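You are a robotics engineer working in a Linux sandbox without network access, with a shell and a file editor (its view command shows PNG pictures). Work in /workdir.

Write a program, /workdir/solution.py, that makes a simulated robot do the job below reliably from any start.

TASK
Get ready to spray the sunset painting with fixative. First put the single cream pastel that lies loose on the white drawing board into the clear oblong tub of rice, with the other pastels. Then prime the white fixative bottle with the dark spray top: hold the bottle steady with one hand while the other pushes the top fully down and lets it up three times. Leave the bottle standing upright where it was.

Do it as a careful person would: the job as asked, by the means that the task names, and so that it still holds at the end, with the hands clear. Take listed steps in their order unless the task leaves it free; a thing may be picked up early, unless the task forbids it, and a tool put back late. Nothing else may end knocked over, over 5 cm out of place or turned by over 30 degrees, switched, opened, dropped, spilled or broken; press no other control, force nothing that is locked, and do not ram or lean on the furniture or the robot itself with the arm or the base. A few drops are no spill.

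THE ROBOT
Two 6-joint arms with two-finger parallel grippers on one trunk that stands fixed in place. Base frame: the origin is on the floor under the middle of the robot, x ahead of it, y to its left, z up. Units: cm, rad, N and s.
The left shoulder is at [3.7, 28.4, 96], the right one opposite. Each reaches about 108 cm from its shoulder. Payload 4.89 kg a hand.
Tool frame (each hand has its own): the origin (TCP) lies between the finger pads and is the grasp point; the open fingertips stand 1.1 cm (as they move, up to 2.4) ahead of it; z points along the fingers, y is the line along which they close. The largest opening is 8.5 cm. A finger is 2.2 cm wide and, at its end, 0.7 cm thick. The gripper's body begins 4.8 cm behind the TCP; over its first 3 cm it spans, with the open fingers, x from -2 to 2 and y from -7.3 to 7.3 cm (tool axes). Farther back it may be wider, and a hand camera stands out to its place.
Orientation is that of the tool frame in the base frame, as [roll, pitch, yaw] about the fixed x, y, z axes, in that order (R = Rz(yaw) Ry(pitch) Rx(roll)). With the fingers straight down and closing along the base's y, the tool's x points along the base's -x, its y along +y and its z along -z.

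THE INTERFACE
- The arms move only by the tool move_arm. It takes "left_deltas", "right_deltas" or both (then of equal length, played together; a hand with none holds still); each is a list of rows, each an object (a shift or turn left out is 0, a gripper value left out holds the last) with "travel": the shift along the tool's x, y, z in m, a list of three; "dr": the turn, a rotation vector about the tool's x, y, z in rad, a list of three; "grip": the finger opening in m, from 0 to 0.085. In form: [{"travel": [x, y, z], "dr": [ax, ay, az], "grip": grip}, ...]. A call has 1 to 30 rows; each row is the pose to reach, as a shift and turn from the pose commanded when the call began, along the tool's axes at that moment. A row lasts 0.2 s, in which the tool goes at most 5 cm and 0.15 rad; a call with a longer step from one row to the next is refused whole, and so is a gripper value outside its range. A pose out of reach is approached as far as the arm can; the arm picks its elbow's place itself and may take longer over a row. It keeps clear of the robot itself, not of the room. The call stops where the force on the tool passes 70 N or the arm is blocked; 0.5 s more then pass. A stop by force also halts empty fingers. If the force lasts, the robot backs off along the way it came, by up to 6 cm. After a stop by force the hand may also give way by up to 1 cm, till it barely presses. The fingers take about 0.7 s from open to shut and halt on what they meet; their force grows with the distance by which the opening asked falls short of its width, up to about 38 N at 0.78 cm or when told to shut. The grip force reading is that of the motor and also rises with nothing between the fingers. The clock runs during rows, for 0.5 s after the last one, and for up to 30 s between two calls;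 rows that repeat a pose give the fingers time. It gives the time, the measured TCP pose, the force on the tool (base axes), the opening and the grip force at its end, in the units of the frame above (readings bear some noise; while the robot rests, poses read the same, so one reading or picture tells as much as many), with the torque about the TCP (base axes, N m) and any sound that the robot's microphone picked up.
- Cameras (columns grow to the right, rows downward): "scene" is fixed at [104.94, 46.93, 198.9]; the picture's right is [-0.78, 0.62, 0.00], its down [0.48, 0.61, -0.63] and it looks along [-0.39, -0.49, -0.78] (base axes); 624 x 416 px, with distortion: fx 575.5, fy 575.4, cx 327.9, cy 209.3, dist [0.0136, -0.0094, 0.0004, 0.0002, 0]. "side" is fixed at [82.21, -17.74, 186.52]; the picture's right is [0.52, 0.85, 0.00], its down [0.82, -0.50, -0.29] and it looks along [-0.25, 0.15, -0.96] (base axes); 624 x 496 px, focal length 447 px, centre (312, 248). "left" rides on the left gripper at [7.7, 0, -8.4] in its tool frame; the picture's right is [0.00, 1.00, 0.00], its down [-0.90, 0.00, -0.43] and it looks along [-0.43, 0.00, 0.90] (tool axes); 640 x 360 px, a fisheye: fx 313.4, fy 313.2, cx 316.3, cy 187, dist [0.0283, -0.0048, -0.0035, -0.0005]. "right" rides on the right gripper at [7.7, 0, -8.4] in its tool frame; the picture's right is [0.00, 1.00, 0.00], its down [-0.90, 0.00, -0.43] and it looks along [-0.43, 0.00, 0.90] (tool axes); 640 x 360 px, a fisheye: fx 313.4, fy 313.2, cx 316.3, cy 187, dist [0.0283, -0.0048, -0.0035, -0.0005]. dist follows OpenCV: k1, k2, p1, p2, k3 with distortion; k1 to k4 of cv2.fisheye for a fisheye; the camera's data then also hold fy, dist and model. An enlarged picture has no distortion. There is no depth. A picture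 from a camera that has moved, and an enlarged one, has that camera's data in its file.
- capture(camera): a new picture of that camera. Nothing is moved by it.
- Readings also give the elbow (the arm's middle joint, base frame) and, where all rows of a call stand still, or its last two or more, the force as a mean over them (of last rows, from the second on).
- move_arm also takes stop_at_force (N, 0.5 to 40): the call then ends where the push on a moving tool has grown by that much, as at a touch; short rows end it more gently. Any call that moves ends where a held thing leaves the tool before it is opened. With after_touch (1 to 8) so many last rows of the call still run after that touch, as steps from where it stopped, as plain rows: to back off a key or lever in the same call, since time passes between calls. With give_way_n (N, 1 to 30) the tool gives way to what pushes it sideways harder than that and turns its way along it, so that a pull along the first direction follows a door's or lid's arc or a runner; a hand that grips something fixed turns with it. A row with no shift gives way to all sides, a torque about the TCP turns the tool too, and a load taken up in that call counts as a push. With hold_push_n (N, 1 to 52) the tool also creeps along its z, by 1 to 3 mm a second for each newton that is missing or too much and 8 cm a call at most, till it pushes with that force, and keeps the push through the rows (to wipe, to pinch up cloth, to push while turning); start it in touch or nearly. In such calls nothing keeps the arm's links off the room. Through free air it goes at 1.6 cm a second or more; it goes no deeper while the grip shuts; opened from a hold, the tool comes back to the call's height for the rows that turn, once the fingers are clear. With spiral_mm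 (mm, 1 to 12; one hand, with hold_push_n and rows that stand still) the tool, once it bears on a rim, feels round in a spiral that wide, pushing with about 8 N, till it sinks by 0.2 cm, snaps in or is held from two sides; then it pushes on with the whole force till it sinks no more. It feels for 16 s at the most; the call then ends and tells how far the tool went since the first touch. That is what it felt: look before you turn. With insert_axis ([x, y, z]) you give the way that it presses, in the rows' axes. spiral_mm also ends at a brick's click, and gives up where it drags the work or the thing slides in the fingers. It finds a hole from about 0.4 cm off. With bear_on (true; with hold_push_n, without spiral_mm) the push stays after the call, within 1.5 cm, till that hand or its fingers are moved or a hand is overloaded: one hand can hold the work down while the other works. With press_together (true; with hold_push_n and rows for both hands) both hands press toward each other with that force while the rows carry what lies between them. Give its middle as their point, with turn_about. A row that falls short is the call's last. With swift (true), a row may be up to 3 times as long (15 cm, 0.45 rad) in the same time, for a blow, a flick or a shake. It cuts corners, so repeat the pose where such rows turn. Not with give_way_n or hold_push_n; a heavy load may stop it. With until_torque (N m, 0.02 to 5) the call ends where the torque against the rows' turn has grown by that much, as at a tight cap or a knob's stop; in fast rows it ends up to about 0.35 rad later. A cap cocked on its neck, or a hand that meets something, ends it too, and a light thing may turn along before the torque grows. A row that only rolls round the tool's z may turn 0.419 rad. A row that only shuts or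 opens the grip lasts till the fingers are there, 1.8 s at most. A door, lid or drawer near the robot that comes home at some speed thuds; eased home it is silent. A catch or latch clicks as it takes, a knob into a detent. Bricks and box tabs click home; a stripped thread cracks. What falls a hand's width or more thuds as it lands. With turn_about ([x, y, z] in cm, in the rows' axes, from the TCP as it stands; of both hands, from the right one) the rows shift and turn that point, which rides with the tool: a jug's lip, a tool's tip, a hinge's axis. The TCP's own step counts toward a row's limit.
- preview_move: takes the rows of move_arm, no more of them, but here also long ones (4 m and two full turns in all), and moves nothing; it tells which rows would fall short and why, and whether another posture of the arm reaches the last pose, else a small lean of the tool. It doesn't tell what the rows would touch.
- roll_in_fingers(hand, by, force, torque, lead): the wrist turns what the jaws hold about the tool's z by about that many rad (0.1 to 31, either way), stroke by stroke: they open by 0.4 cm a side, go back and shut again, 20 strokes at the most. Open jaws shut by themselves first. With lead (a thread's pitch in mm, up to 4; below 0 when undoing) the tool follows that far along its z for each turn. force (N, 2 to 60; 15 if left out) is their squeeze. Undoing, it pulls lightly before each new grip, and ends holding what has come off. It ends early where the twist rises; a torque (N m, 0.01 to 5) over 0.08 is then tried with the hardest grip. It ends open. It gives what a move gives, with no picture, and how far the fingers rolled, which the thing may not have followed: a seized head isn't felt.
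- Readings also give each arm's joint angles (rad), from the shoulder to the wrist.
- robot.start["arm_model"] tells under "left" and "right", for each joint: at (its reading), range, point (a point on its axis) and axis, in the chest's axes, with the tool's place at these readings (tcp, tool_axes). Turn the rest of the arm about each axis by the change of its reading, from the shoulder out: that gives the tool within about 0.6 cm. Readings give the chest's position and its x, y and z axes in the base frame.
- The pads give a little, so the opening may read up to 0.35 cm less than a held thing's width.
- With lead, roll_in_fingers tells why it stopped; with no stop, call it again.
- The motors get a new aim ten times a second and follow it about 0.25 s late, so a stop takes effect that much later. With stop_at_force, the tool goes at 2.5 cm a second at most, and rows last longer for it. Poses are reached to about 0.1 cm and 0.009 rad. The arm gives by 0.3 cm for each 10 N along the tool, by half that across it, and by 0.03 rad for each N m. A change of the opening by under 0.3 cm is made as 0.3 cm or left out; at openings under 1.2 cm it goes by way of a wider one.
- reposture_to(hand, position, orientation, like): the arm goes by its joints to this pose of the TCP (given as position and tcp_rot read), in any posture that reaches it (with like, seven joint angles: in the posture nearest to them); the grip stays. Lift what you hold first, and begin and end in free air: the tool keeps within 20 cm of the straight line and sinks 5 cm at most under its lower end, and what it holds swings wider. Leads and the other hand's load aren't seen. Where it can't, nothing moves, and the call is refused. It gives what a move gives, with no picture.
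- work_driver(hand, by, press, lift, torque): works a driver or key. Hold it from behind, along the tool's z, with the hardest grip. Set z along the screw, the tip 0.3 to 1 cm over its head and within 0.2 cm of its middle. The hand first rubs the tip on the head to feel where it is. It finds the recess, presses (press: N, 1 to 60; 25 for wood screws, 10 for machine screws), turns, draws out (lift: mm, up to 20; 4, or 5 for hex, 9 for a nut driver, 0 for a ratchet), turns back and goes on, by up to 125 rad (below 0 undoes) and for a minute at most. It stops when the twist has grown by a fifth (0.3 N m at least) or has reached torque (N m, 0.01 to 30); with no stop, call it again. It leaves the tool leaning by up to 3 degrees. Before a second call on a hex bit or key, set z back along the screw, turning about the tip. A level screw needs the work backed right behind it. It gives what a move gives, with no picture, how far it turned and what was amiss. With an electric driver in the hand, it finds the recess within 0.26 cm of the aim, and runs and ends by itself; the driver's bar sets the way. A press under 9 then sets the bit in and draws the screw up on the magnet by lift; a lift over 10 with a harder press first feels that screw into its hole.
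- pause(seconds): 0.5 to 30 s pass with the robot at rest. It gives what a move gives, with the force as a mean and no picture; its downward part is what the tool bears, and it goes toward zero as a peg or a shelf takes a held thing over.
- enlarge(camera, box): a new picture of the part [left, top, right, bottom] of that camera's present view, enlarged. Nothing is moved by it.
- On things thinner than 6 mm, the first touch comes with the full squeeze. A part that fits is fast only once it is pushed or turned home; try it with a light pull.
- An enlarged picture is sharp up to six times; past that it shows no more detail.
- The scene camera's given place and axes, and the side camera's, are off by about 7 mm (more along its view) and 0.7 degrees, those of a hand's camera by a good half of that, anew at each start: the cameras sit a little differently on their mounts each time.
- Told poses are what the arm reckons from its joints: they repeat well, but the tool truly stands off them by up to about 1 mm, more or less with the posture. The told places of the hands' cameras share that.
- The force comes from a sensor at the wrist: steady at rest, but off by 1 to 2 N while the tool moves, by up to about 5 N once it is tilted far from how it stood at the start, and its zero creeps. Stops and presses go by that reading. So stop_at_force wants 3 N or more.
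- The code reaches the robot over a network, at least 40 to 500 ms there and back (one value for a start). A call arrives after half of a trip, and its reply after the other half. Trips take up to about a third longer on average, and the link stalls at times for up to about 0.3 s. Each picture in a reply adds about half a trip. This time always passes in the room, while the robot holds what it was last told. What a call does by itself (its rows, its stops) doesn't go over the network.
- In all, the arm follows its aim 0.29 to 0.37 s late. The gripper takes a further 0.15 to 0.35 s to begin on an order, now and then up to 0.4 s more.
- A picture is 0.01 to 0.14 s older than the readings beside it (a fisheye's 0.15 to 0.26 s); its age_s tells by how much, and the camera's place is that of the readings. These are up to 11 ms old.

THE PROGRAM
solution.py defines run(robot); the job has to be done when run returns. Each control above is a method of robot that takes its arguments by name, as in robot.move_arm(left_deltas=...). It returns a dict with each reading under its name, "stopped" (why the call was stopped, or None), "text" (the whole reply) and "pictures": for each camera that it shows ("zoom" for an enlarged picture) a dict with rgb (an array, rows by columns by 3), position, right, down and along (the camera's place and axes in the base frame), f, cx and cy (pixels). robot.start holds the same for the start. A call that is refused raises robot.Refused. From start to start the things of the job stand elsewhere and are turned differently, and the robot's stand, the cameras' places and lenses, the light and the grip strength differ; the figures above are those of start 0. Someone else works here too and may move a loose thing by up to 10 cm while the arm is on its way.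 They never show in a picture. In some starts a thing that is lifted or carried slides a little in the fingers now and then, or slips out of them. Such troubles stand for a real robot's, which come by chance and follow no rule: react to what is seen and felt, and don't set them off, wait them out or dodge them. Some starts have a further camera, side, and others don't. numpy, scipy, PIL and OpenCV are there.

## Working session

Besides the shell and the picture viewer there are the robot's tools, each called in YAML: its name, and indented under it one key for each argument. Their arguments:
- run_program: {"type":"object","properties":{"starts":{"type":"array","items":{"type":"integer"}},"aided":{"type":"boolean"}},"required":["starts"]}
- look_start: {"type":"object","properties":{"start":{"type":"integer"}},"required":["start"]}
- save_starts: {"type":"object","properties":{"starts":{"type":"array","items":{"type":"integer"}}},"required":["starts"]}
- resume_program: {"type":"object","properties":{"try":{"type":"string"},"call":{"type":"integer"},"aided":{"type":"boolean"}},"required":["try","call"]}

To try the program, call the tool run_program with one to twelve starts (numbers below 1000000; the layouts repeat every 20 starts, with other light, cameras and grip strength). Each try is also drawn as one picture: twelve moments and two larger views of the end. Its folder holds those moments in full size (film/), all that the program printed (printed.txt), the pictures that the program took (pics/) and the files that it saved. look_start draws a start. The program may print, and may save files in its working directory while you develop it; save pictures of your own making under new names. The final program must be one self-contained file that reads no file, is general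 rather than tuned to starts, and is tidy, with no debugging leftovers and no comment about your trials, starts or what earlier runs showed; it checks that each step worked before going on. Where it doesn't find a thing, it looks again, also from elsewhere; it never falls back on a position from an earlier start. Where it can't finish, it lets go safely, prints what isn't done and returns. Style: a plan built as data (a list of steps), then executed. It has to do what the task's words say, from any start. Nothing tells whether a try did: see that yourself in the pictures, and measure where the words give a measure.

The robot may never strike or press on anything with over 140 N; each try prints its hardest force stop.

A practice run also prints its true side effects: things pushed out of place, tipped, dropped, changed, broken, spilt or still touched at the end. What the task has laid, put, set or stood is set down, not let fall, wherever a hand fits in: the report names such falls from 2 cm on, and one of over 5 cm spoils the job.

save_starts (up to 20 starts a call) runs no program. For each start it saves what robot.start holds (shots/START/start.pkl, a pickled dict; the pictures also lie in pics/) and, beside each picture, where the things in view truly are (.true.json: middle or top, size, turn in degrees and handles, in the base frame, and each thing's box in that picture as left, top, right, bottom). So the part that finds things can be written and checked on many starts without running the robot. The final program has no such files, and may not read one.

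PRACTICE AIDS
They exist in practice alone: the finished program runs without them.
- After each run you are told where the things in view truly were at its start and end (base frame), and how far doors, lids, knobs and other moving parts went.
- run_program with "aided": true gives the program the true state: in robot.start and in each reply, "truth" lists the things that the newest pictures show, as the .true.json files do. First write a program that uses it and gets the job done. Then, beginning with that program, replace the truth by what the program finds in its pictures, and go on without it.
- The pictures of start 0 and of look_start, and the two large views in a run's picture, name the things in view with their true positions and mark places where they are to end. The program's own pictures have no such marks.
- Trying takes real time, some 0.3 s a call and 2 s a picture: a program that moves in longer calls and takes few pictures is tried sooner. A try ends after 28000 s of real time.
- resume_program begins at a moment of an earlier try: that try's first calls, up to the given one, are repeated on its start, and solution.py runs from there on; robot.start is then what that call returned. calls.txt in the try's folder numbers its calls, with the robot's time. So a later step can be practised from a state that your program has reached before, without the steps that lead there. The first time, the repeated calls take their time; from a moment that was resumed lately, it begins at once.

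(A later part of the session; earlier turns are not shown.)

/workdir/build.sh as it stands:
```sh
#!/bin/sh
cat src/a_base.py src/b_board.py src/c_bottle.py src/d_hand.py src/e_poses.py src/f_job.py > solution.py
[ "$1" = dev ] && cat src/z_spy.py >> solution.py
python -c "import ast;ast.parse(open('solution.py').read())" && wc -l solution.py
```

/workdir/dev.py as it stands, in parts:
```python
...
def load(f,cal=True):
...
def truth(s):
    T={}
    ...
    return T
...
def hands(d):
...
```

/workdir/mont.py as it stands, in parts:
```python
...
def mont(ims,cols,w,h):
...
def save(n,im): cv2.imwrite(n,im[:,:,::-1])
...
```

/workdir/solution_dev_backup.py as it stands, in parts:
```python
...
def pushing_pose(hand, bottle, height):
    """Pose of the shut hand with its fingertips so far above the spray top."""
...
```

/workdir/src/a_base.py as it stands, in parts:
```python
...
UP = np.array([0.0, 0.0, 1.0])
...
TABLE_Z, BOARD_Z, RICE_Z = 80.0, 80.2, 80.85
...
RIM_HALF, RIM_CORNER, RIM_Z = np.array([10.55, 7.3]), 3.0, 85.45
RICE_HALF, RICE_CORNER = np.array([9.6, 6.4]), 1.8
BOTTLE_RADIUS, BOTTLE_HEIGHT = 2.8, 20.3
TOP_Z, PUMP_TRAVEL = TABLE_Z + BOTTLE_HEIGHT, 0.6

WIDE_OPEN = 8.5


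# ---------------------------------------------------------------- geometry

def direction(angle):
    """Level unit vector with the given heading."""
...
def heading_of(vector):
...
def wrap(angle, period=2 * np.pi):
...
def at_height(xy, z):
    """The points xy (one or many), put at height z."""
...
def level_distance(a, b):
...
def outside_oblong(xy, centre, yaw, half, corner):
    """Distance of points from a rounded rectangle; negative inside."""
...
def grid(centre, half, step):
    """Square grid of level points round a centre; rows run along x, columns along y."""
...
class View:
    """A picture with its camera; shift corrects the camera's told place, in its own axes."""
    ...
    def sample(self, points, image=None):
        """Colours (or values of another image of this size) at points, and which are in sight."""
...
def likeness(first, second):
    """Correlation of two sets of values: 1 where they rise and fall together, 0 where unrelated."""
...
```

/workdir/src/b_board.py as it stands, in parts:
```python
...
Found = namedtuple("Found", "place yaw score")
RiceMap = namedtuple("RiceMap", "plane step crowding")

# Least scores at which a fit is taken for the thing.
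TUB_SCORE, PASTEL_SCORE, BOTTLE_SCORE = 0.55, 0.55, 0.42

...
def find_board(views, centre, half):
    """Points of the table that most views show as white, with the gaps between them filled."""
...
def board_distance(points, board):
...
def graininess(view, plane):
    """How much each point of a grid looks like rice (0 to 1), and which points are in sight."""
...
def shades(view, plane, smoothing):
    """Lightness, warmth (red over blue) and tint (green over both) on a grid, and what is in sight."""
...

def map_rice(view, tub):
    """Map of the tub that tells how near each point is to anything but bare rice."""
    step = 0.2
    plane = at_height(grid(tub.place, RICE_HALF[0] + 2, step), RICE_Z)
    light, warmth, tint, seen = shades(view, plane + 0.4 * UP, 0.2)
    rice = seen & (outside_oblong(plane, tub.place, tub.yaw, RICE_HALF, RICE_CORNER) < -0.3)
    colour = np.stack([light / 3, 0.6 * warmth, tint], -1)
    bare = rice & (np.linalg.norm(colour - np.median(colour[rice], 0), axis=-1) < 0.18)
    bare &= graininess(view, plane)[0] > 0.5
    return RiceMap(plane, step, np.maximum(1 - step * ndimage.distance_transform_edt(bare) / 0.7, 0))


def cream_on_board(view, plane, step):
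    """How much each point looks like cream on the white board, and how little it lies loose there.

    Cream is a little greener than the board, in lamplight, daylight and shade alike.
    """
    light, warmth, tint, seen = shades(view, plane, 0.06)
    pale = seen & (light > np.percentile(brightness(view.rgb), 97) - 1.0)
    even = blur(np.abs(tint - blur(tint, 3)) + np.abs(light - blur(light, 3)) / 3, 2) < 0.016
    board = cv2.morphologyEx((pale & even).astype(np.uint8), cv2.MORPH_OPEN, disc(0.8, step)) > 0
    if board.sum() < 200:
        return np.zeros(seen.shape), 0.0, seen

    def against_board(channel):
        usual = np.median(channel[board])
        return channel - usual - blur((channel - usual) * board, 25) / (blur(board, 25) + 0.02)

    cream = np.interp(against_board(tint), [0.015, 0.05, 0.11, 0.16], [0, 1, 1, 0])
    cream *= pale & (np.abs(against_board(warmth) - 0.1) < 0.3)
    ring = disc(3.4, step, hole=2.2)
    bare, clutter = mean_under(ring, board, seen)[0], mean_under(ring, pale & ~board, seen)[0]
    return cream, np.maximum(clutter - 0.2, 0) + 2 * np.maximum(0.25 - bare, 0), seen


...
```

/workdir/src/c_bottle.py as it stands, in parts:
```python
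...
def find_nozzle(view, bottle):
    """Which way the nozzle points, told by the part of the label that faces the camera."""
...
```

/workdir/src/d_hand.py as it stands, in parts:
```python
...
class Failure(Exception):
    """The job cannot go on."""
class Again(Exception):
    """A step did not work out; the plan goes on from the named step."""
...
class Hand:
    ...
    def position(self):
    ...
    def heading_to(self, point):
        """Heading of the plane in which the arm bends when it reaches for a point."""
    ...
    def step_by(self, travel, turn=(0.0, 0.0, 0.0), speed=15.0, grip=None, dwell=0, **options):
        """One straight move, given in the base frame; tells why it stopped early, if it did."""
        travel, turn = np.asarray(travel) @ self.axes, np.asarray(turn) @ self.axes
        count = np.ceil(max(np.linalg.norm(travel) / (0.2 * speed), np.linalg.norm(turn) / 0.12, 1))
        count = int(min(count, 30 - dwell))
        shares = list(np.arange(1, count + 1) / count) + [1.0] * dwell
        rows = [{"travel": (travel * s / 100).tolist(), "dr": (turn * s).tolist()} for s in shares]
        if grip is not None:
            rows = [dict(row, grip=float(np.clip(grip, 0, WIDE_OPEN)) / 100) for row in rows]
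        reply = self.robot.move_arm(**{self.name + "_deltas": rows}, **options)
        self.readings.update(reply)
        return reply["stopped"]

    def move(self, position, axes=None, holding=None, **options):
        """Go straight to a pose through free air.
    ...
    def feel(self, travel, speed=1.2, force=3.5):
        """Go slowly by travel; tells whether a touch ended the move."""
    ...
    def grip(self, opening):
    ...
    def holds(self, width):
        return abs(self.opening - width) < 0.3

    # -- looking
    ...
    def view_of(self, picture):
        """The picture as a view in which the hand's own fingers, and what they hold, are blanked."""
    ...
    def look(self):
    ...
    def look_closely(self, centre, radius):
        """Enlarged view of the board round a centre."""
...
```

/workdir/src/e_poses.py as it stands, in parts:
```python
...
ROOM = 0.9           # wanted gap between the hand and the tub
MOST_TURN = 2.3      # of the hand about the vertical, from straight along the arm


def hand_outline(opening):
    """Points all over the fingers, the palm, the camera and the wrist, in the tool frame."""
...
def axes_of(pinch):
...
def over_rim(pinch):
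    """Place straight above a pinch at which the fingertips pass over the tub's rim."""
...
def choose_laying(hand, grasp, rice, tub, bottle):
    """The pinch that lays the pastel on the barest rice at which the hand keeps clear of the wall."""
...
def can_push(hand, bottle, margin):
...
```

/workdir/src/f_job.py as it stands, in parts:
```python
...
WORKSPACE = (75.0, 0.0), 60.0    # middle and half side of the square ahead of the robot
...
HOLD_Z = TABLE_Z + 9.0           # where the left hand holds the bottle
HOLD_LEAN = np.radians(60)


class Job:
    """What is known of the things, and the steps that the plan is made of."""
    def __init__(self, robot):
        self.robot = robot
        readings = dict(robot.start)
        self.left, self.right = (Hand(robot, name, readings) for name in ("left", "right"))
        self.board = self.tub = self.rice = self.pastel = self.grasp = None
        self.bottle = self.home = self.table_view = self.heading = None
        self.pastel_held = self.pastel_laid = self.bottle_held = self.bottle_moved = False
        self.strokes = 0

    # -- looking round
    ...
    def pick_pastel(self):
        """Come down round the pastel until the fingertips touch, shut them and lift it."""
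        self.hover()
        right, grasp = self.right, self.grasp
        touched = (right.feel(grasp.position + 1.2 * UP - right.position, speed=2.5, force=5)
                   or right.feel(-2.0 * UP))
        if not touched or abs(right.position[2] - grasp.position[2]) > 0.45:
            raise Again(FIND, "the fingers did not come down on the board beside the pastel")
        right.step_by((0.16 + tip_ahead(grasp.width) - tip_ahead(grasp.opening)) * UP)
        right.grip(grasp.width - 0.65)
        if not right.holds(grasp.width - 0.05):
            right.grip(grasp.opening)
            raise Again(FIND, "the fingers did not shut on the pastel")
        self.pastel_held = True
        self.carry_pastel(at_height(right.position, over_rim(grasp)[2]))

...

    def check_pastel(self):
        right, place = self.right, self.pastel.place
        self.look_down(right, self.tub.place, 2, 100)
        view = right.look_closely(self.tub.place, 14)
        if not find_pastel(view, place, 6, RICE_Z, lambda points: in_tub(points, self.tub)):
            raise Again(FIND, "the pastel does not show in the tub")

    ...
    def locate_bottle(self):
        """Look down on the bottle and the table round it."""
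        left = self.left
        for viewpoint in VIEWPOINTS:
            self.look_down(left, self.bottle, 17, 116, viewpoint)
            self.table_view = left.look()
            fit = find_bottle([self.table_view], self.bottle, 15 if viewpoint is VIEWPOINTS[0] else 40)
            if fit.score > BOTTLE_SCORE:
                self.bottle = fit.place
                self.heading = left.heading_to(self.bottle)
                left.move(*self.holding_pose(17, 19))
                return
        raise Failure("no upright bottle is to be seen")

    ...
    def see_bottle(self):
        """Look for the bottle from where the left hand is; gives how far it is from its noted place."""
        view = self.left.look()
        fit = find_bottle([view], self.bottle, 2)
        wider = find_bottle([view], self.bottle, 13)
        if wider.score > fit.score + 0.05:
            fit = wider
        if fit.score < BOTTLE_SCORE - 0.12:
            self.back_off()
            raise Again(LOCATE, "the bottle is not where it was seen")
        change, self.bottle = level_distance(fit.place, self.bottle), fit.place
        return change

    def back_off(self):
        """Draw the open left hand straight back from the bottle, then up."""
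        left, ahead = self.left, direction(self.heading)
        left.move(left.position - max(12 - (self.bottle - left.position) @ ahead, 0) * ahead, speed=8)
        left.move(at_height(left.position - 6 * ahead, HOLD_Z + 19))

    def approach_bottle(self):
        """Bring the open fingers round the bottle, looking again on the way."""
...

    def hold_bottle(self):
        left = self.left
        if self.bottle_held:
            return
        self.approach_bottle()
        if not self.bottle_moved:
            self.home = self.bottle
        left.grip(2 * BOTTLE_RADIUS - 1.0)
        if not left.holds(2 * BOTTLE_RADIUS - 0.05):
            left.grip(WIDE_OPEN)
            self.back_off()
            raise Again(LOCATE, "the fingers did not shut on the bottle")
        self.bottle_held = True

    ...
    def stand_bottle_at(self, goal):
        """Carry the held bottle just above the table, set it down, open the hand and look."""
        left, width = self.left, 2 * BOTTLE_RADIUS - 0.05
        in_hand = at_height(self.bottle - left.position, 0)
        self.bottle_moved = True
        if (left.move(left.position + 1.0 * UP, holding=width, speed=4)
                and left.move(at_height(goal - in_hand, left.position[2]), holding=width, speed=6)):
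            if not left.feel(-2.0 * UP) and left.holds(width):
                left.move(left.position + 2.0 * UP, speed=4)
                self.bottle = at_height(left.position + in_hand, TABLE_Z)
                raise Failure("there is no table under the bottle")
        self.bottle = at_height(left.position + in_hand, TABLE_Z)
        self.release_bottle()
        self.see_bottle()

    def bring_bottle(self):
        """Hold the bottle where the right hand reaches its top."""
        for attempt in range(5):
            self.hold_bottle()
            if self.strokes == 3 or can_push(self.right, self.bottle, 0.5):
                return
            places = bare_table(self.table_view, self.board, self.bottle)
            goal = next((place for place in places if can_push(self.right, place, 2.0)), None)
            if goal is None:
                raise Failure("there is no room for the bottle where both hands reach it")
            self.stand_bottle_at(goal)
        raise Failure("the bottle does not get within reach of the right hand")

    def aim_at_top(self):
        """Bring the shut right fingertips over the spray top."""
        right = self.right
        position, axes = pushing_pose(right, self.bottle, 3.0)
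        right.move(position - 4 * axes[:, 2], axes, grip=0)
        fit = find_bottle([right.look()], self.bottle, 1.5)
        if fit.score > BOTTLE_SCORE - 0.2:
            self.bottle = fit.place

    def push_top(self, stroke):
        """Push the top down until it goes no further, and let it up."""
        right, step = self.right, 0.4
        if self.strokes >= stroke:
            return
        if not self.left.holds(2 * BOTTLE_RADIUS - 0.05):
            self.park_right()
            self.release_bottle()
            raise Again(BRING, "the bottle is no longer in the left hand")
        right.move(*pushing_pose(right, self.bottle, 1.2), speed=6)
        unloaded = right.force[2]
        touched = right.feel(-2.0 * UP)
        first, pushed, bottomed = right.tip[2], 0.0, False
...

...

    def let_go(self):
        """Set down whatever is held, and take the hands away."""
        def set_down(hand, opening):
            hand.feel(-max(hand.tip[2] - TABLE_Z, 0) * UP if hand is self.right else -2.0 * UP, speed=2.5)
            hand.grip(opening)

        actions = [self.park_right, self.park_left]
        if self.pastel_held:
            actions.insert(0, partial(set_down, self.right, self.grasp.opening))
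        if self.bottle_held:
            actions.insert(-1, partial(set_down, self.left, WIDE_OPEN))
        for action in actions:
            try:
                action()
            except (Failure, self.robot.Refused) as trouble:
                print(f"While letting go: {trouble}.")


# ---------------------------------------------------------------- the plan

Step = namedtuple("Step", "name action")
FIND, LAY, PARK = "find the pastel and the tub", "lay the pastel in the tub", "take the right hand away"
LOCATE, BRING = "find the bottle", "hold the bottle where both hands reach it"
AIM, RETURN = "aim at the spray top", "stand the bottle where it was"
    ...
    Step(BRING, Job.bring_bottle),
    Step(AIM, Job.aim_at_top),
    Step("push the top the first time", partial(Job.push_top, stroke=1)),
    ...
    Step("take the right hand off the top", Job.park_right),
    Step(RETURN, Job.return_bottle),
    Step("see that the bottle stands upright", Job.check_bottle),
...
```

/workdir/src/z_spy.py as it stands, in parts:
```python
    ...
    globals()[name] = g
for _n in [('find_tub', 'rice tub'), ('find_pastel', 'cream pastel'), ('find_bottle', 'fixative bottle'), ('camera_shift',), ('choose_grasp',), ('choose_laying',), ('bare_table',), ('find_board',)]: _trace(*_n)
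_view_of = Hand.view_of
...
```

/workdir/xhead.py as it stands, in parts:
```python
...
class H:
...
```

View /workdir/v/a.png

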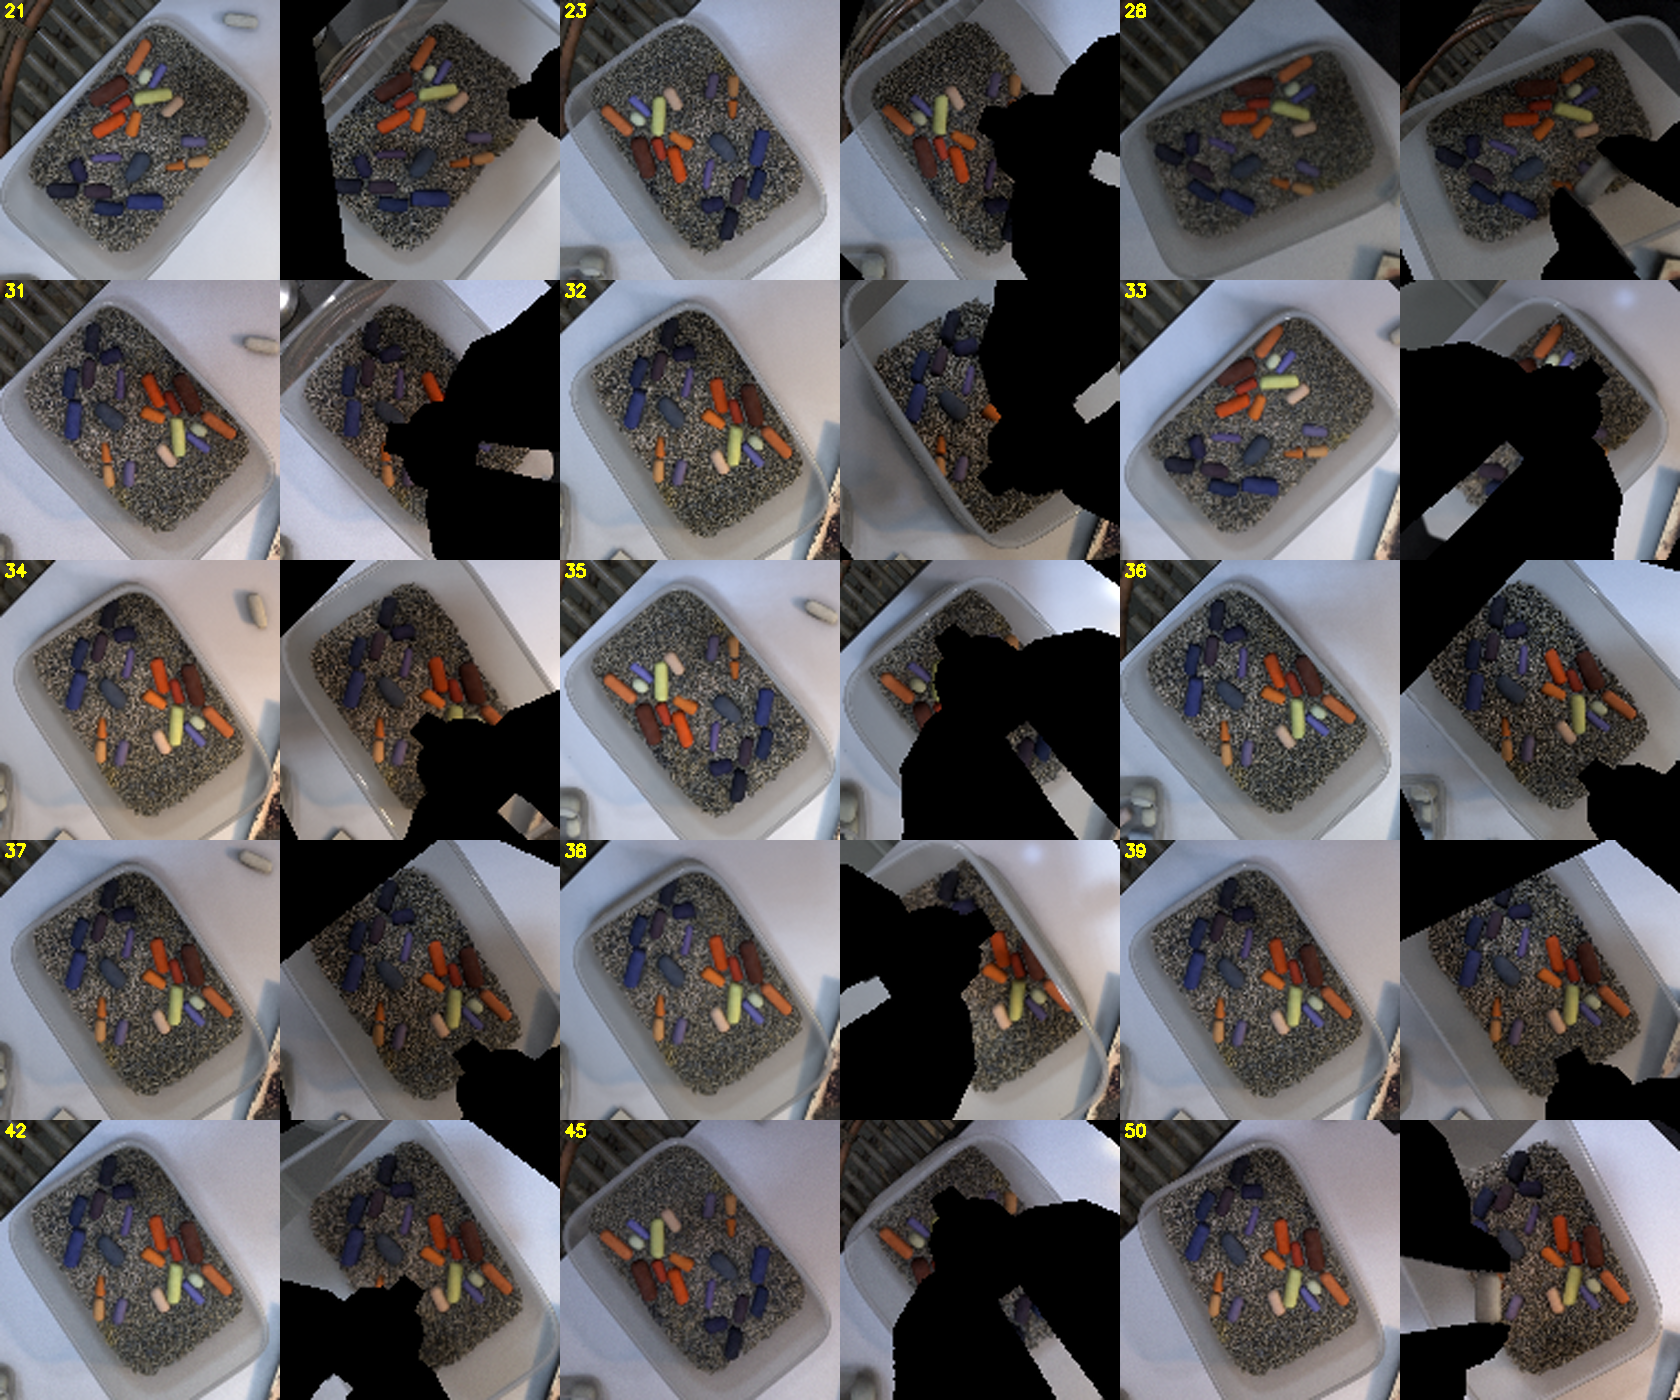

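```bash
cd /workdir; python - <<'EOF'
def sub(f, a, b):
    s=open(f).read(); assert s.count(a)==1, (f,a,s.count(a)); open(f,'w').write(s.replace(a,b))
def between(f, a, z, b):
    s=open(f).read(); i=s.index(a); j=s.index(z,i); open(f,'w').write(s[:i]+b+s[j:])
B='src/b_board.py'; D='src/d_hand.py'; E='src/e_poses.py'; F='src/f_job.py'; C='src/c_bottle.py'
sub(B,'"plane step crowding"','"plane step crowding looks seen"')
sub(B,'TUB_SCORE, PASTEL_SCORE, BOTTLE_SCORE = 0.55, 0.55, 0.42','TUB_SCORE, PASTEL_SCORE, BOTTLE_SCORE, LABEL_SCORE, SAME_SCORE = 0.55, 0.55, 0.42, 0.72, 0.68')
between(B,'def map_rice(','def cream_on_board(','''def looks_of_rice(view, plane):
    """Hues and graininess on a grid, which shadows change little, and what is in sight."""
    _, warmth, tint, seen = shades(view, plane + 0.3 * UP, 0.3)
    return np.stack([warmth, 1.5 * tint, 0.3 * graininess(view, plane)[0]], -1), seen


def map_rice(view, tub):
    """Map of the tub: how near each point is to anything but bare rice, and how it looks."""
    step = 0.2
    plane = at_height(grid(tub.place, RICE_HALF[0] + 3, step), RICE_Z)
    outside = outside_oblong(plane, tub.place, tub.yaw, RICE_HALF, RICE_CORNER)
    light, warmth, tint, seen = shades(view, plane + 0.4 * UP, 0.2)
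    rice = seen & (outside < -0.3)
    colour = np.stack([light / 3, 0.6 * warmth, tint], -1)
    bare = rice & (np.linalg.norm(colour - np.median(colour[rice], 0), axis=-1) < 0.18)
    bare &= graininess(view, plane)[0] > 0.5
    crowding = np.maximum(1 - step * ndimage.distance_transform_edt(bare) / 0.7, 0)
    return RiceMap(plane, step, crowding, looks_of_rice(view, plane)[0], seen & (outside < 1.0))


def same_as_mapped(view, rice):
    """Whether the part of the tub that a view shows is, within a centimetre, where it was mapped."""
    looks, seen = looks_of_rice(view, rice.plane)
    for shift in product(range(-4, 5, 2), repeat=2):
        both = rice.seen & np.roll(seen, shift, (0, 1))
        before, now = rice.looks[both], np.roll(looks, shift, (0, 1))[both]
        if both.sum() > 200 and likeness(before - before.mean(0), now - now.mean(0)) > SAME_SCORE:
            return True
    return False


''')
sub(D,'''        self.readings.update(reply)
''','''        self.readings.update(reply, heard=reply.get("heard") or "")
''')
sub(D,'''        return abs(self.opening - width) < 0.3
''','''        return abs(self.opening + 0.05 - width) < 0.3 and self.readings[self.name + "_grip_force"] > 3
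''')
s=open(E).read()
s+='''

def safe_aim(nozzle, bottle, board):
    """Heading for the nozzle, as near as may be to its own, at which the mist misses the board."""
    middle = heading_of(board.mean(0) - bottle[:2])
    offsets = board - bottle[:2]
    bearings = wrap(np.arctan2(offsets[:, 1], offsets[:, 0]) - middle)
    low, high, aim = bearings.min() - MIST_SPREAD, bearings.max() + MIST_SPREAD, wrap(nozzle - middle)
    if not low < aim < high:
        return nozzle
    return middle + (low - AIM_SLACK if aim - low < high - aim else high + AIM_SLACK)
'''
open(E,'w').write(s)
sub(E,'''MOST_TURN = 2.3      # of the hand about the vertical, from straight along the arm
''','''MOST_TURN = 2.3      # of the hand about the vertical, from straight along the arm
MIST_SPREAD = 0.2    # wanted angle between the nozzle and the edge of the board
AIM_SLACK = 0.2      # how nearly the bottle is turned to a heading
''')
sub(F,'''HOLD_LEAN = np.radians(60)
''','''HOLD_LEAN = np.radians(60)
MOST_TWIST = 1.1                 # how far the left hand turns the bottle in one hold
''')
sub(F,'''        self.bottle = self.home = self.table_view = self.heading = None
''','''        self.bottle = self.nozzle = self.home = self.home_nozzle = self.table_view = self.heading = None
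''')
sub(F,'''        self.strokes = 0
''','''        self.strokes = self.bottle_searches = 0
''')
between(F,'        right.grip(grasp.width - 0.65)','    def check_pastel(self):','''        right.grip(grasp.width - 0.25)
        if not right.holds(grasp.width):
            right.grip(grasp.opening)
            raise Again(FIND, "the fingers did not shut on the pastel")
        self.pastel_held = True
        self.carry_pastel(at_height(right.position, over_rim(grasp)[2]))

    def carry_pastel(self, position, axes=None):
        self.right.move(position, axes, holding=self.grasp.width, speed=8)
        self.check_pastel_held()

    def check_pastel_held(self):
        if not self.right.holds(self.grasp.width):
            self.leave_pastel()
            if "crash" in self.right.readings["heard"]:
                raise Failure("the pastel broke")
            raise Again(FIND, "the pastel slipped out of the fingers")

    def leave_pastel(self):
        """Note that the pastel has left the fingers where they are now."""
        tip, tub = self.right.tip, self.tub
        self.pastel, self.pastel_held = self.pastel._replace(place=tip), False
        self.pastel_laid = outside_oblong(tip, tub.place, tub.yaw, RIM_HALF, RIM_CORNER) < 3

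    def set_pastel_down(self, pinch):
        """Lower the brittle pastel gently and let it go; False where it meets something too early."""
        right = self.right
        self.carry_pastel(over_rim(pinch), axes_of(pinch))
        for height, speed in ((1.8, 1.5), (0.3, 0.5)):
            if right.feel(pinch.position + height * UP - right.position, speed):
                break
        self.check_pastel_held()
        if right.position[2] - pinch.position[2] > 1.3:
            self.carry_pastel(over_rim(pinch))
            return False
        right.grip(pinch.opening)
        self.leave_pastel()
        right.move(over_rim(pinch), speed=6)
        return True

    def put_pastel_back(self):
        if not self.set_pastel_down(self.grasp):
            raise Failure("the place that the pastel came from is taken")

    def lay_pastel(self):
        """Carry the pastel over a free spot, see that the tub is still there, and lay it down."""
        right = self.right
        laying = choose_laying(right, self.grasp, self.rice, self.tub, self.bottle)
        self.carry_pastel(over_rim(laying), axes_of(laying))
        if not same_as_mapped(right.look_closely(self.tub.place, 15), self.rice):
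            self.put_pastel_back()
            raise Again(FIND, "the tub is not where it was seen")
        if not self.set_pastel_down(laying):
            self.rice.crowding[level_distance(self.rice.plane, right.tip) < 1.5] = 1
            raise Again(LAY, "the pastel did not come down on the rice")

''')
sub(F,'''                self.bottle = fit.place
                self.heading = left.heading_to(self.bottle)
''','''                self.bottle, self.nozzle = fit.place, None
                self.heading = left.heading_to(self.bottle) - 0.2 * (self.bottle_searches % 3)
                self.bottle_searches += 1
''')
sub(F,'''        """Look for the bottle from where the left hand is; gives how far it is from its noted place."""''','''        """Look for the bottle and its label from where the left hand is."""''')
sub(F,'''        change, self.bottle = level_distance(fit.place, self.bottle), fit.place
        return change
''','''        self.bottle, label = fit.place, find_nozzle(view, fit.place)
        if label.score > LABEL_SCORE:
            self.nozzle = label.yaw
''')
sub(F,'''        left, ahead = self.left, direction(self.heading)
        left.move(left.position - max(''','''        left, ahead = self.left, direction(self.heading)
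        self.release_bottle()
        left.move(left.position - max(''')
sub(F,'''"""Draw the open left hand straight back from the bottle, then up."""''','''"""Open the left hand and draw it straight back from the bottle, then up."""''')
between(F,'    def hold_bottle(self):','    def bring_bottle(self):','''    def swing_left(self, turn):
        """Turn the left hand, with the bottle if it holds it, about the bottle's axis."""
        left, spin = self.left, Rotation.from_rotvec(turn * UP).as_matrix()
        left.move(self.bottle + spin @ (left.position - self.bottle), spin @ left.axes)
        self.heading += turn

    def hold_bottle(self, swing=0.0):
        """Take hold of the bottle, with the hand swung about so far from straight along the arm."""
        left = self.left
        turn = left.heading_to(self.bottle) + swing - self.heading
        if abs(turn) > 0.45:
            self.release_bottle()
            self.swing_left(turn)
        if self.bottle_held:
            return
        self.approach_bottle()
        if self.nozzle is None:
            self.back_off()
            raise Again(LOCATE, "the label does not tell where the nozzle points")
        if not self.bottle_moved:
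            self.home, self.home_nozzle = self.bottle, self.nozzle
        left.grip(BOTTLE_WIDTH - 1.0)
        self.bottle_held = True
        if not left.holds(BOTTLE_WIDTH):
            self.back_off()
            raise Again(LOCATE, "the fingers did not shut on the bottle")

    def release_bottle(self):
        if self.bottle_held:
            self.left.step_by(np.zeros(3), grip=BOTTLE_WIDTH + 0.6, dwell=3)
            self.left.grip(WIDE_OPEN)
            self.bottle_held = False

    def stand_bottle_at(self, goal):
        """Carry the held bottle just above the table, set it down, open the hand and look."""
        left = self.left
        in_hand = at_height(self.bottle - left.position, 0)
        self.bottle_moved = True
        if (left.move(left.position + 1.0 * UP, holding=BOTTLE_WIDTH, speed=4)
                and left.move(at_height(goal - in_hand, left.position[2]), holding=BOTTLE_WIDTH, speed=6)):
            if not left.feel(-2.0 * UP) and left.holds(BOTTLE_WIDTH):
                left.move(left.position + 2.0 * UP, speed=4)
                self.bottle = at_height(left.position + in_hand, TABLE_Z)
                raise Failure("there is no table under the bottle")
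        self.bottle = at_height(left.position + in_hand, TABLE_Z)
        self.release_bottle()
        self.see_bottle()

    def point_nozzle(self, heading):
        """Turn the bottle on the spot until its nozzle has this heading."""
        for attempt in range(5):
            turn = float(np.clip(wrap(heading - self.nozzle), -MOST_TWIST, MOST_TWIST))
            if abs(turn) < AIM_SLACK:
                return
            self.hold_bottle(swing=-max(turn, 0))
            self.bottle_moved = True
            self.swing_left(turn)
            self.nozzle += turn
            self.see_bottle()
        raise Failure("the bottle does not turn with the hand")

''')
sub(F,'''    def aim_at_top(self):''','''    def turn_nozzle_away(self):
        if self.strokes < STROKES:
            self.point_nozzle(safe_aim(self.nozzle, self.bottle, self.board))

    def turn_bottle_back(self):
        self.point_nozzle(self.home_nozzle)

    def aim_at_top(self):''')
sub(F,'self.strokes == 3 or','self.strokes == STROKES or')
sub(F,'''        if not self.left.holds(2 * BOTTLE_RADIUS - 0.05):''','''        if not self.left.holds(BOTTLE_WIDTH):''')
sub(F,'''                if self.bottle_held:
                    self.release_bottle()
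                return''','''                self.release_bottle()
                return''')
between(F,'    def let_go(self):','# ---------------------------------------------------------------- the plan','''    def let_go(self):
        """Set down whatever is held, and take the hands away."""
        actions = [self.park_right, self.park_left]
        if self.pastel_held:
            actions.insert(0, self.put_pastel_back)
        if self.bottle_held:
            actions.insert(1, partial(self.left.feel, -2.0 * UP))
        for action in actions:
            try:
                action()
            except (Again, Failure, self.robot.Refused) as trouble:
                print(f"While letting go: {trouble}.")


''')
sub(F,'''    Step(AIM, Job.aim_at_top),''','''    Step("point the nozzle away from the board", Job.turn_nozzle_away),
    Step(AIM, Job.aim_at_top),''')
sub(F,'''    Step(RETURN, Job.return_bottle),''','''    Step("turn the bottle as it was", Job.turn_bottle_back),
    Step(RETURN, Job.return_bottle),''')
sub('src/a_base.py','''BOTTLE_RADIUS, BOTTLE_HEIGHT = 2.8, 20.3
''','''BOTTLE_RADIUS, BOTTLE_WIDTH, BOTTLE_HEIGHT = 2.8, 5.6, 20.3
''')
sub('src/a_base.py','''
WIDE_OPEN = 8.5
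''','''
WIDE_OPEN = 8.5
STROKES = 3
''')
sub('src/z_spy.py',"('bare_table',),","('bare_table',), ('find_nozzle','fixative bottle'), ('safe_aim',), ('same_as_mapped',),")
EOF
./build.sh dev
cat > t7.py <<'EOF'
exec(open('dev.py').read())
ims=[]
for s in range(20):
    T=truth(s); b=T['fixative bottle']; c=np.array(b['centre']); d=pickle.load(open(f'shots/{s}/start.pkl','rb'))
    L,R=hands(d); H={'left':L,'right':R}
    views=[H[n].view_of(p) if n in H else View(p) for n,p in d['pictures'].items()]
    board=find_board(views,*WORKSPACE)
    if not can_push(R,c,0.5):
        pl=at_height(grid(c,45,1.0),80).reshape(-1,3); pl=pl[(np.abs(board_distance(pl,board)-11)<4.5)]
        pl=pl[np.argsort(level_distance(pl,c))]; c=next(p for p in pl if can_push(R,p,2.0))
    n=wrap(np.radians(b['yaw']+180)); a=safe_aim(n,c,board)
    print(s,c[:2],round(np.degrees(n)),'turn',round(np.degrees(wrap(a-n))), np.degrees([safe_aim(x,c,board) for x in (-1.4,0.2)]))
    v=views[0]; pl=at_height(grid((95,5),55,0.3),BOARD_Z); im=np.zeros(pl.shape,np.uint8)
    for v in views[::-1]:
        i,seen=v.sample(pl); im[seen]=i[seen]
    im=im[::-1,::-1].copy()
    def px(p): return (int((60-p[1])/0.3),int((150-p[0])/0.3))
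    cv2.arrowedLine(im,px(c),px(c+30*direction(n)),(255,0,0),2); cv2.arrowedLine(im,px(c),px(c+30*direction(a)),(0,255,0),2)
    cv2.polylines(im,[cv2.convexHull(np.array([px(p) for p in board]))],True,(0,0,255),2)
    ims.append((im,str(s)))
save('v/a.png',mont(ims,5,367,367))
EOF
python t7.py
```

```text
1285 solution.py
0 [66.5  8.6] -93 turn -21 [-113.96   39.25]
1 [70.1 13.1] 41 turn 0 [-120.2    31.93]
2 [77.1 15.2] -116 turn -19 [-135.12   42.52]
3 [72.3 20.5] -125 turn 0 [-130.42   40.58]
4 [76.5 15. ] 87 turn 0 [-130.08   27.4 ]
5 [72.  20.5] -104 turn -28 [-131.64   39.01]
6 [77.   8.4] -96 turn -45 [-141.25   57.01]
7 [74.5 18.4] -89 turn -41 [-130.37   30.95]
8 [67.5 12.8] -154 turn 0 [-101.32   34.71]
9 [74.4 12.6] 77 turn 0 [-131.77   47.91]
10 [74.1 18.4] -127 turn 0 [-121.43   39.19]
11 [68.4 14.9] 118 turn 0 [-124.62   34.19]
12 [72.2 14.7] 84 turn 0 [-129.6    38.16]
13 [77.7 13.9] 11 turn 28 [-127.84   39.44]
14 [75.3 17.4] 88 turn 0 [-139.66   51.05]
15 [75.4 17.4] -180 turn 0 [-133.86   36.27]
16 [74.1 18.9] -55 turn -76 [-131.05   32.27]
17 [67.1 19.6] -106 turn -14 [-119.68   27.22]
18 [71.1 22. ] -130 turn 0 [-123.61   42.51]
19 [71.  22.1] -101 turn -31 [-132.31   32.15]
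```

View /workdir/v/a.png

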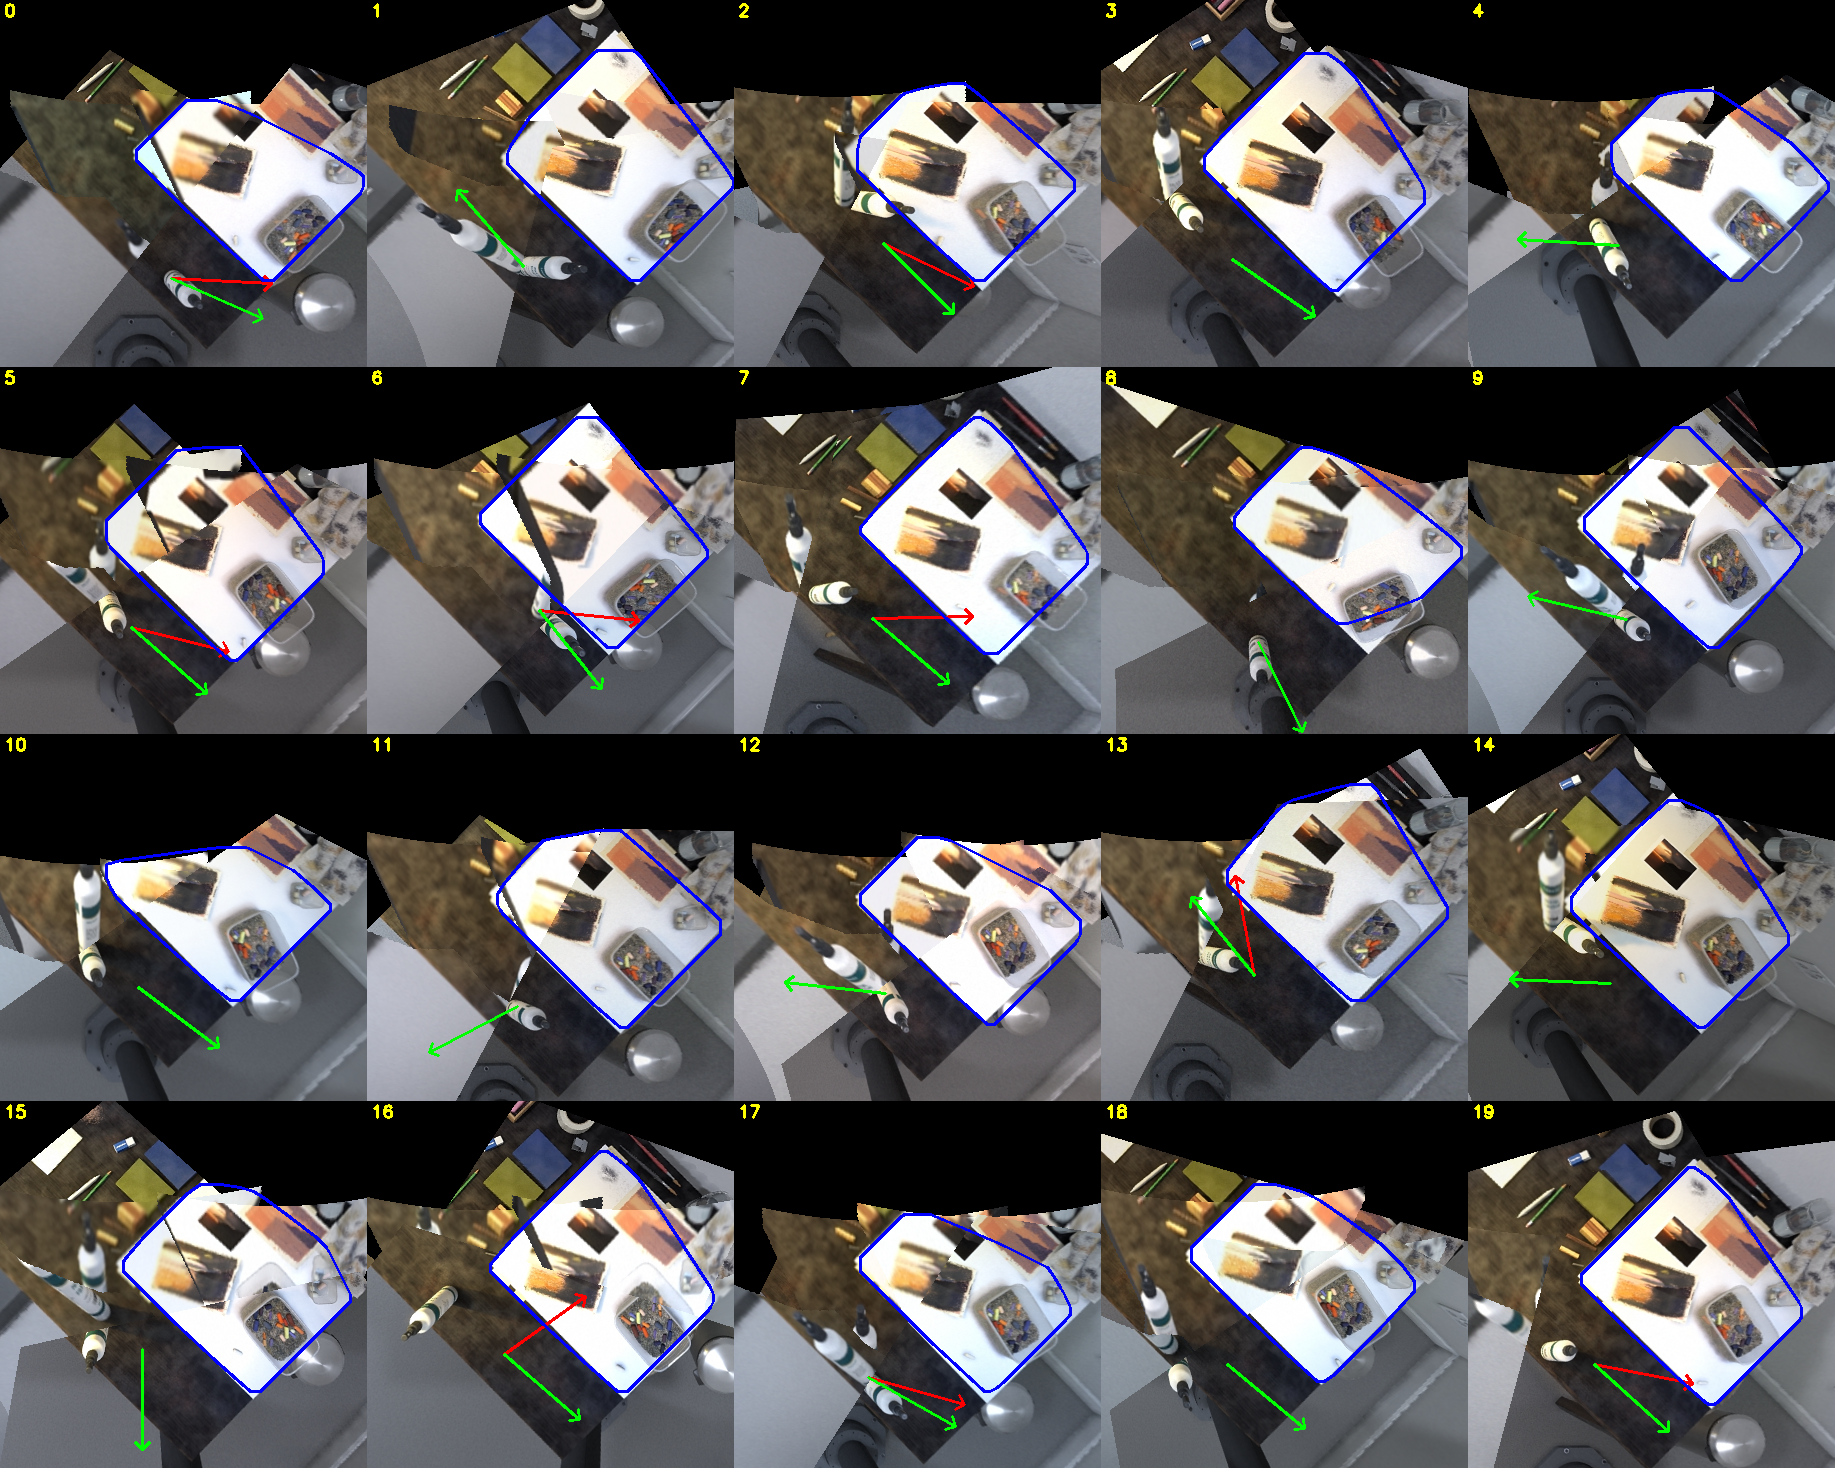

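```bash
cd /workdir; python - <<'EOF'
def sub(f, a, b):
    s=open(f).read(); assert s.count(a)==1, (f,a,s.count(a)); open(f,'w').write(s.replace(a,b))
F='src/f_job.py'
sub(F,'''        right = self.right
        position, axes = pushing_pose(right, self.bottle, 3.0)
''','''        right = self.right
        if self.strokes == STROKES:
            return
        position, axes = pushing_pose(right, self.bottle, 3.0)
''')
EOF
./build.sh dev
```

```text
1287 solution.py
```

run_program:
  starts: [36,33,31,35,45,46]
  aided: true

```text
start 36: the program ran to its end; ended at 168 s after 106 calls; force stops 0; side effects: none; picture: runs/012_start36/film.png
truly, at the start (base frame, cm): cream pastel middle [70.4, -15.5, 80.7], turned -120.0 degrees; rice tub middle [84.3, -24.5, 82.8], turned -139.0 degrees; fixative bottle middle [92.1, 36.8, 89.0], turned 125.0 degrees; fixative pump middle [92.1, 36.8, 99.6], slid to -0.0 (shut 0.0, open 0.6)
truly, at the end (base frame, cm): cream pastel middle [91.0, -21.3, 81.7], turned -143.0 degrees; rice tub middle [84.3, -24.5, 82.8], turned -139.0 degrees; fixative bottle middle [91.9, 36.9, 89.0], turned 124.0 degrees; fixative pump middle [91.9, 36.9, 99.6], slid to -0.0 (shut 0.0, open 0.6)
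truly, parts that move: fixative pump slides from 0 (shut) to 6 (open) mm: -0 at the start, -0 to 6 on the way, -0 at the end
Done: the pastel lies in the tub, and the primed bottle stands where it was.

start 33: the program ran to its end; ended at 155 s after 102 calls; force stops 0; side effects: none; picture: runs/012_start33/film.png
truly, at the start (base frame, cm): cream pastel middle [80.5, -7.2, 80.7], turned -58.0 degrees; rice tub middle [88.5, -20.4, 82.8], turned -47.0 degrees; fixative bottle middle [83.7, 27.9, 89.0], turned -169.0 degrees; fixative pump middle [83.7, 27.9, 99.6], slid to -0.0 (shut 0.0, open 0.6)
truly, at the end (base frame, cm): cream pastel middle [84.2, -14.7, 81.7], turned -47.0 degrees; rice tub middle [88.5, -20.4, 82.8], turned -47.0 degrees; fixative bottle middle [83.7, 27.7, 89.0], turned -176.0 degrees; fixative pump middle [83.7, 27.7, 99.6], slid to -0.0 (shut 0.0, open 0.6)
truly, parts that move: fixative pump slides from 0 (shut) to 6 (open) mm: -0 at the start, -0 to 6 on the way, -0 at the end
Done: the pastel lies in the tub, and the primed bottle stands where it was.

start 31: the program ran to its end; ended at 135 s after 79 calls; force stops 0; side effects: none; picture: runs/012_start31/film.png
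truly, at the start (base frame, cm): cream pastel middle [74.2, -10.4, 80.7], turned -99.0 degrees; rice tub middle [80.9, -21.8, 82.8], turned -136.0 degrees; fixative bottle middle [68.4, 14.9, 89.0], turned -62.0 degrees; fixative pump middle [68.4, 14.9, 99.6], slid to -0.0 (shut 0.0, open 0.6)
truly, at the end (base frame, cm): cream pastel middle [82.5, -21.4, 81.6], turned -106.0 degrees; rice tub middle [80.9, -21.8, 82.8], turned -136.0 degrees; fixative bottle middle [68.4, 15.0, 89.0], turned -60.0 degrees; fixative pump middle [68.4, 15.0, 99.6], slid to -0.0 (shut 0.0, open 0.6)
truly, parts that move: fixative pump slides from 0 (shut) to 6 (open) mm: -0 at the start, -0 to 6 on the way, -0 at the end
Done: the pastel lies in the tub, and the primed bottle stands where it was.

start 35: the program ran to its end; ended at 169 s after 105 calls; force stops 0; side effects: none; picture: runs/012_start35/film.png
truly, at the start (base frame, cm): cream pastel middle [75.4, -11.8, 80.7], turned -118.0 degrees; rice tub middle [83.4, -22.8, 82.8], turned 40.0 degrees; fixative bottle middle [86.4, 29.4, 89.0], turned 0.0 degrees; fixative pump middle [86.4, 29.4, 99.6], slid to -0.0 (shut 0.0, open 0.6)
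truly, at the end (base frame, cm): cream pastel middle [77.7, -26.1, 81.6], turned -148.0 degrees; rice tub middle [83.4, -22.8, 82.8], turned 40.0 degrees; fixative bottle middle [86.4, 29.4, 89.0], turned 0.0 degrees; fixative pump middle [86.4, 29.4, 99.6], slid to -0.0 (shut 0.0, open 0.6)
truly, parts that move: fixative pump slides from 0 (shut) to 6 (open) mm: -0 at the start, -0 to -0 on the way, -0 at the end
Because the label does not tell where the nozzle points, next: find the bottle.
Because the label does not tell where the nozzle points, next: find the bottle.
Because the label does not tell where the nozzle points, next: find the bottle.
Because the label does not tell where the nozzle points, next: find the bottle.
Because the label does not tell where the nozzle points, next: find the bottle.
Because the label does not tell where the nozzle points, next: find the bottle.
Stopped, because the label does not tell where the nozzle points. Not done: hold the bottle where both hands reach it; point the nozzle away from the board; aim at the spray top; push the top the first time; push the top the second time; push the top the third time; take the right hand off the top; turn the bottle as it was; stand the bottle where it was; see that the bottle stands upright; take the left hand away.

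start 45: the program ran to its end; ended at 130 s after 87 calls; force stops 0; side effects: none; picture: runs/012_start45/film.png
truly, at the start (base frame, cm): cream pastel middle [66.8, -11.8, 80.7], turned 3.0 degrees; rice tub middle [80.7, -17.5, 82.8], turned 39.0 degrees; fixative bottle middle [80.0, 28.5, 89.0], turned 76.0 degrees; fixative pump middle [80.0, 28.5, 99.6], slid to -0.0 (shut 0.0, open 0.6)
truly, at the end (base frame, cm): cream pastel middle [74.1, -20.5, 81.6], turned 24.0 degrees; rice tub middle [80.7, -17.5, 82.8], turned 39.0 degrees; fixative bottle middle [79.9, 28.5, 89.0], turned 76.0 degrees; fixative pump middle [79.9, 28.5, 99.6], slid to -0.0 (shut 0.0, open 0.6)
truly, parts that move: fixative pump slides from 0 (shut) to 6 (open) mm: -0 at the start, -0 to 6 on the way, -0 at the end
Done: the pastel lies in the tub, and the primed bottle stands where it was.

start 46: the program ran to its end; ended at 139 s after 83 calls; force stops 0; side effects: none; picture: runs/012_start46/film.png
truly, at the start (base frame, cm): cream pastel middle [71.6, -10.5, 80.7], turned 70.0 degrees; rice tub middle [83.3, -22.0, 82.8], turned 131.0 degrees; fixative bottle middle [77.0, 8.4, 89.0], turned 84.0 degrees; fixative pump middle [77.0, 8.4, 99.6], slid to -0.0 (shut 0.0, open 0.6)
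truly, at the end (base frame, cm): cream pastel middle [87.3, -28.2, 81.7], turned 125.0 degrees; rice tub middle [83.3, -22.0, 82.8], turned 131.0 degrees; fixative bottle middle [77.0, 8.7, 89.0], turned 85.0 degrees; fixative pump middle [77.0, 8.7, 99.6], slid to -0.0 (shut 0.0, open 0.6)
truly, parts that move: fixative pump slides from 0 (shut) to 6 (open) mm: -0 at the start, -0 to 6 on the way, -0 at the end
Done: the pastel lies in the tub, and the primed bottle stands where it was.
```

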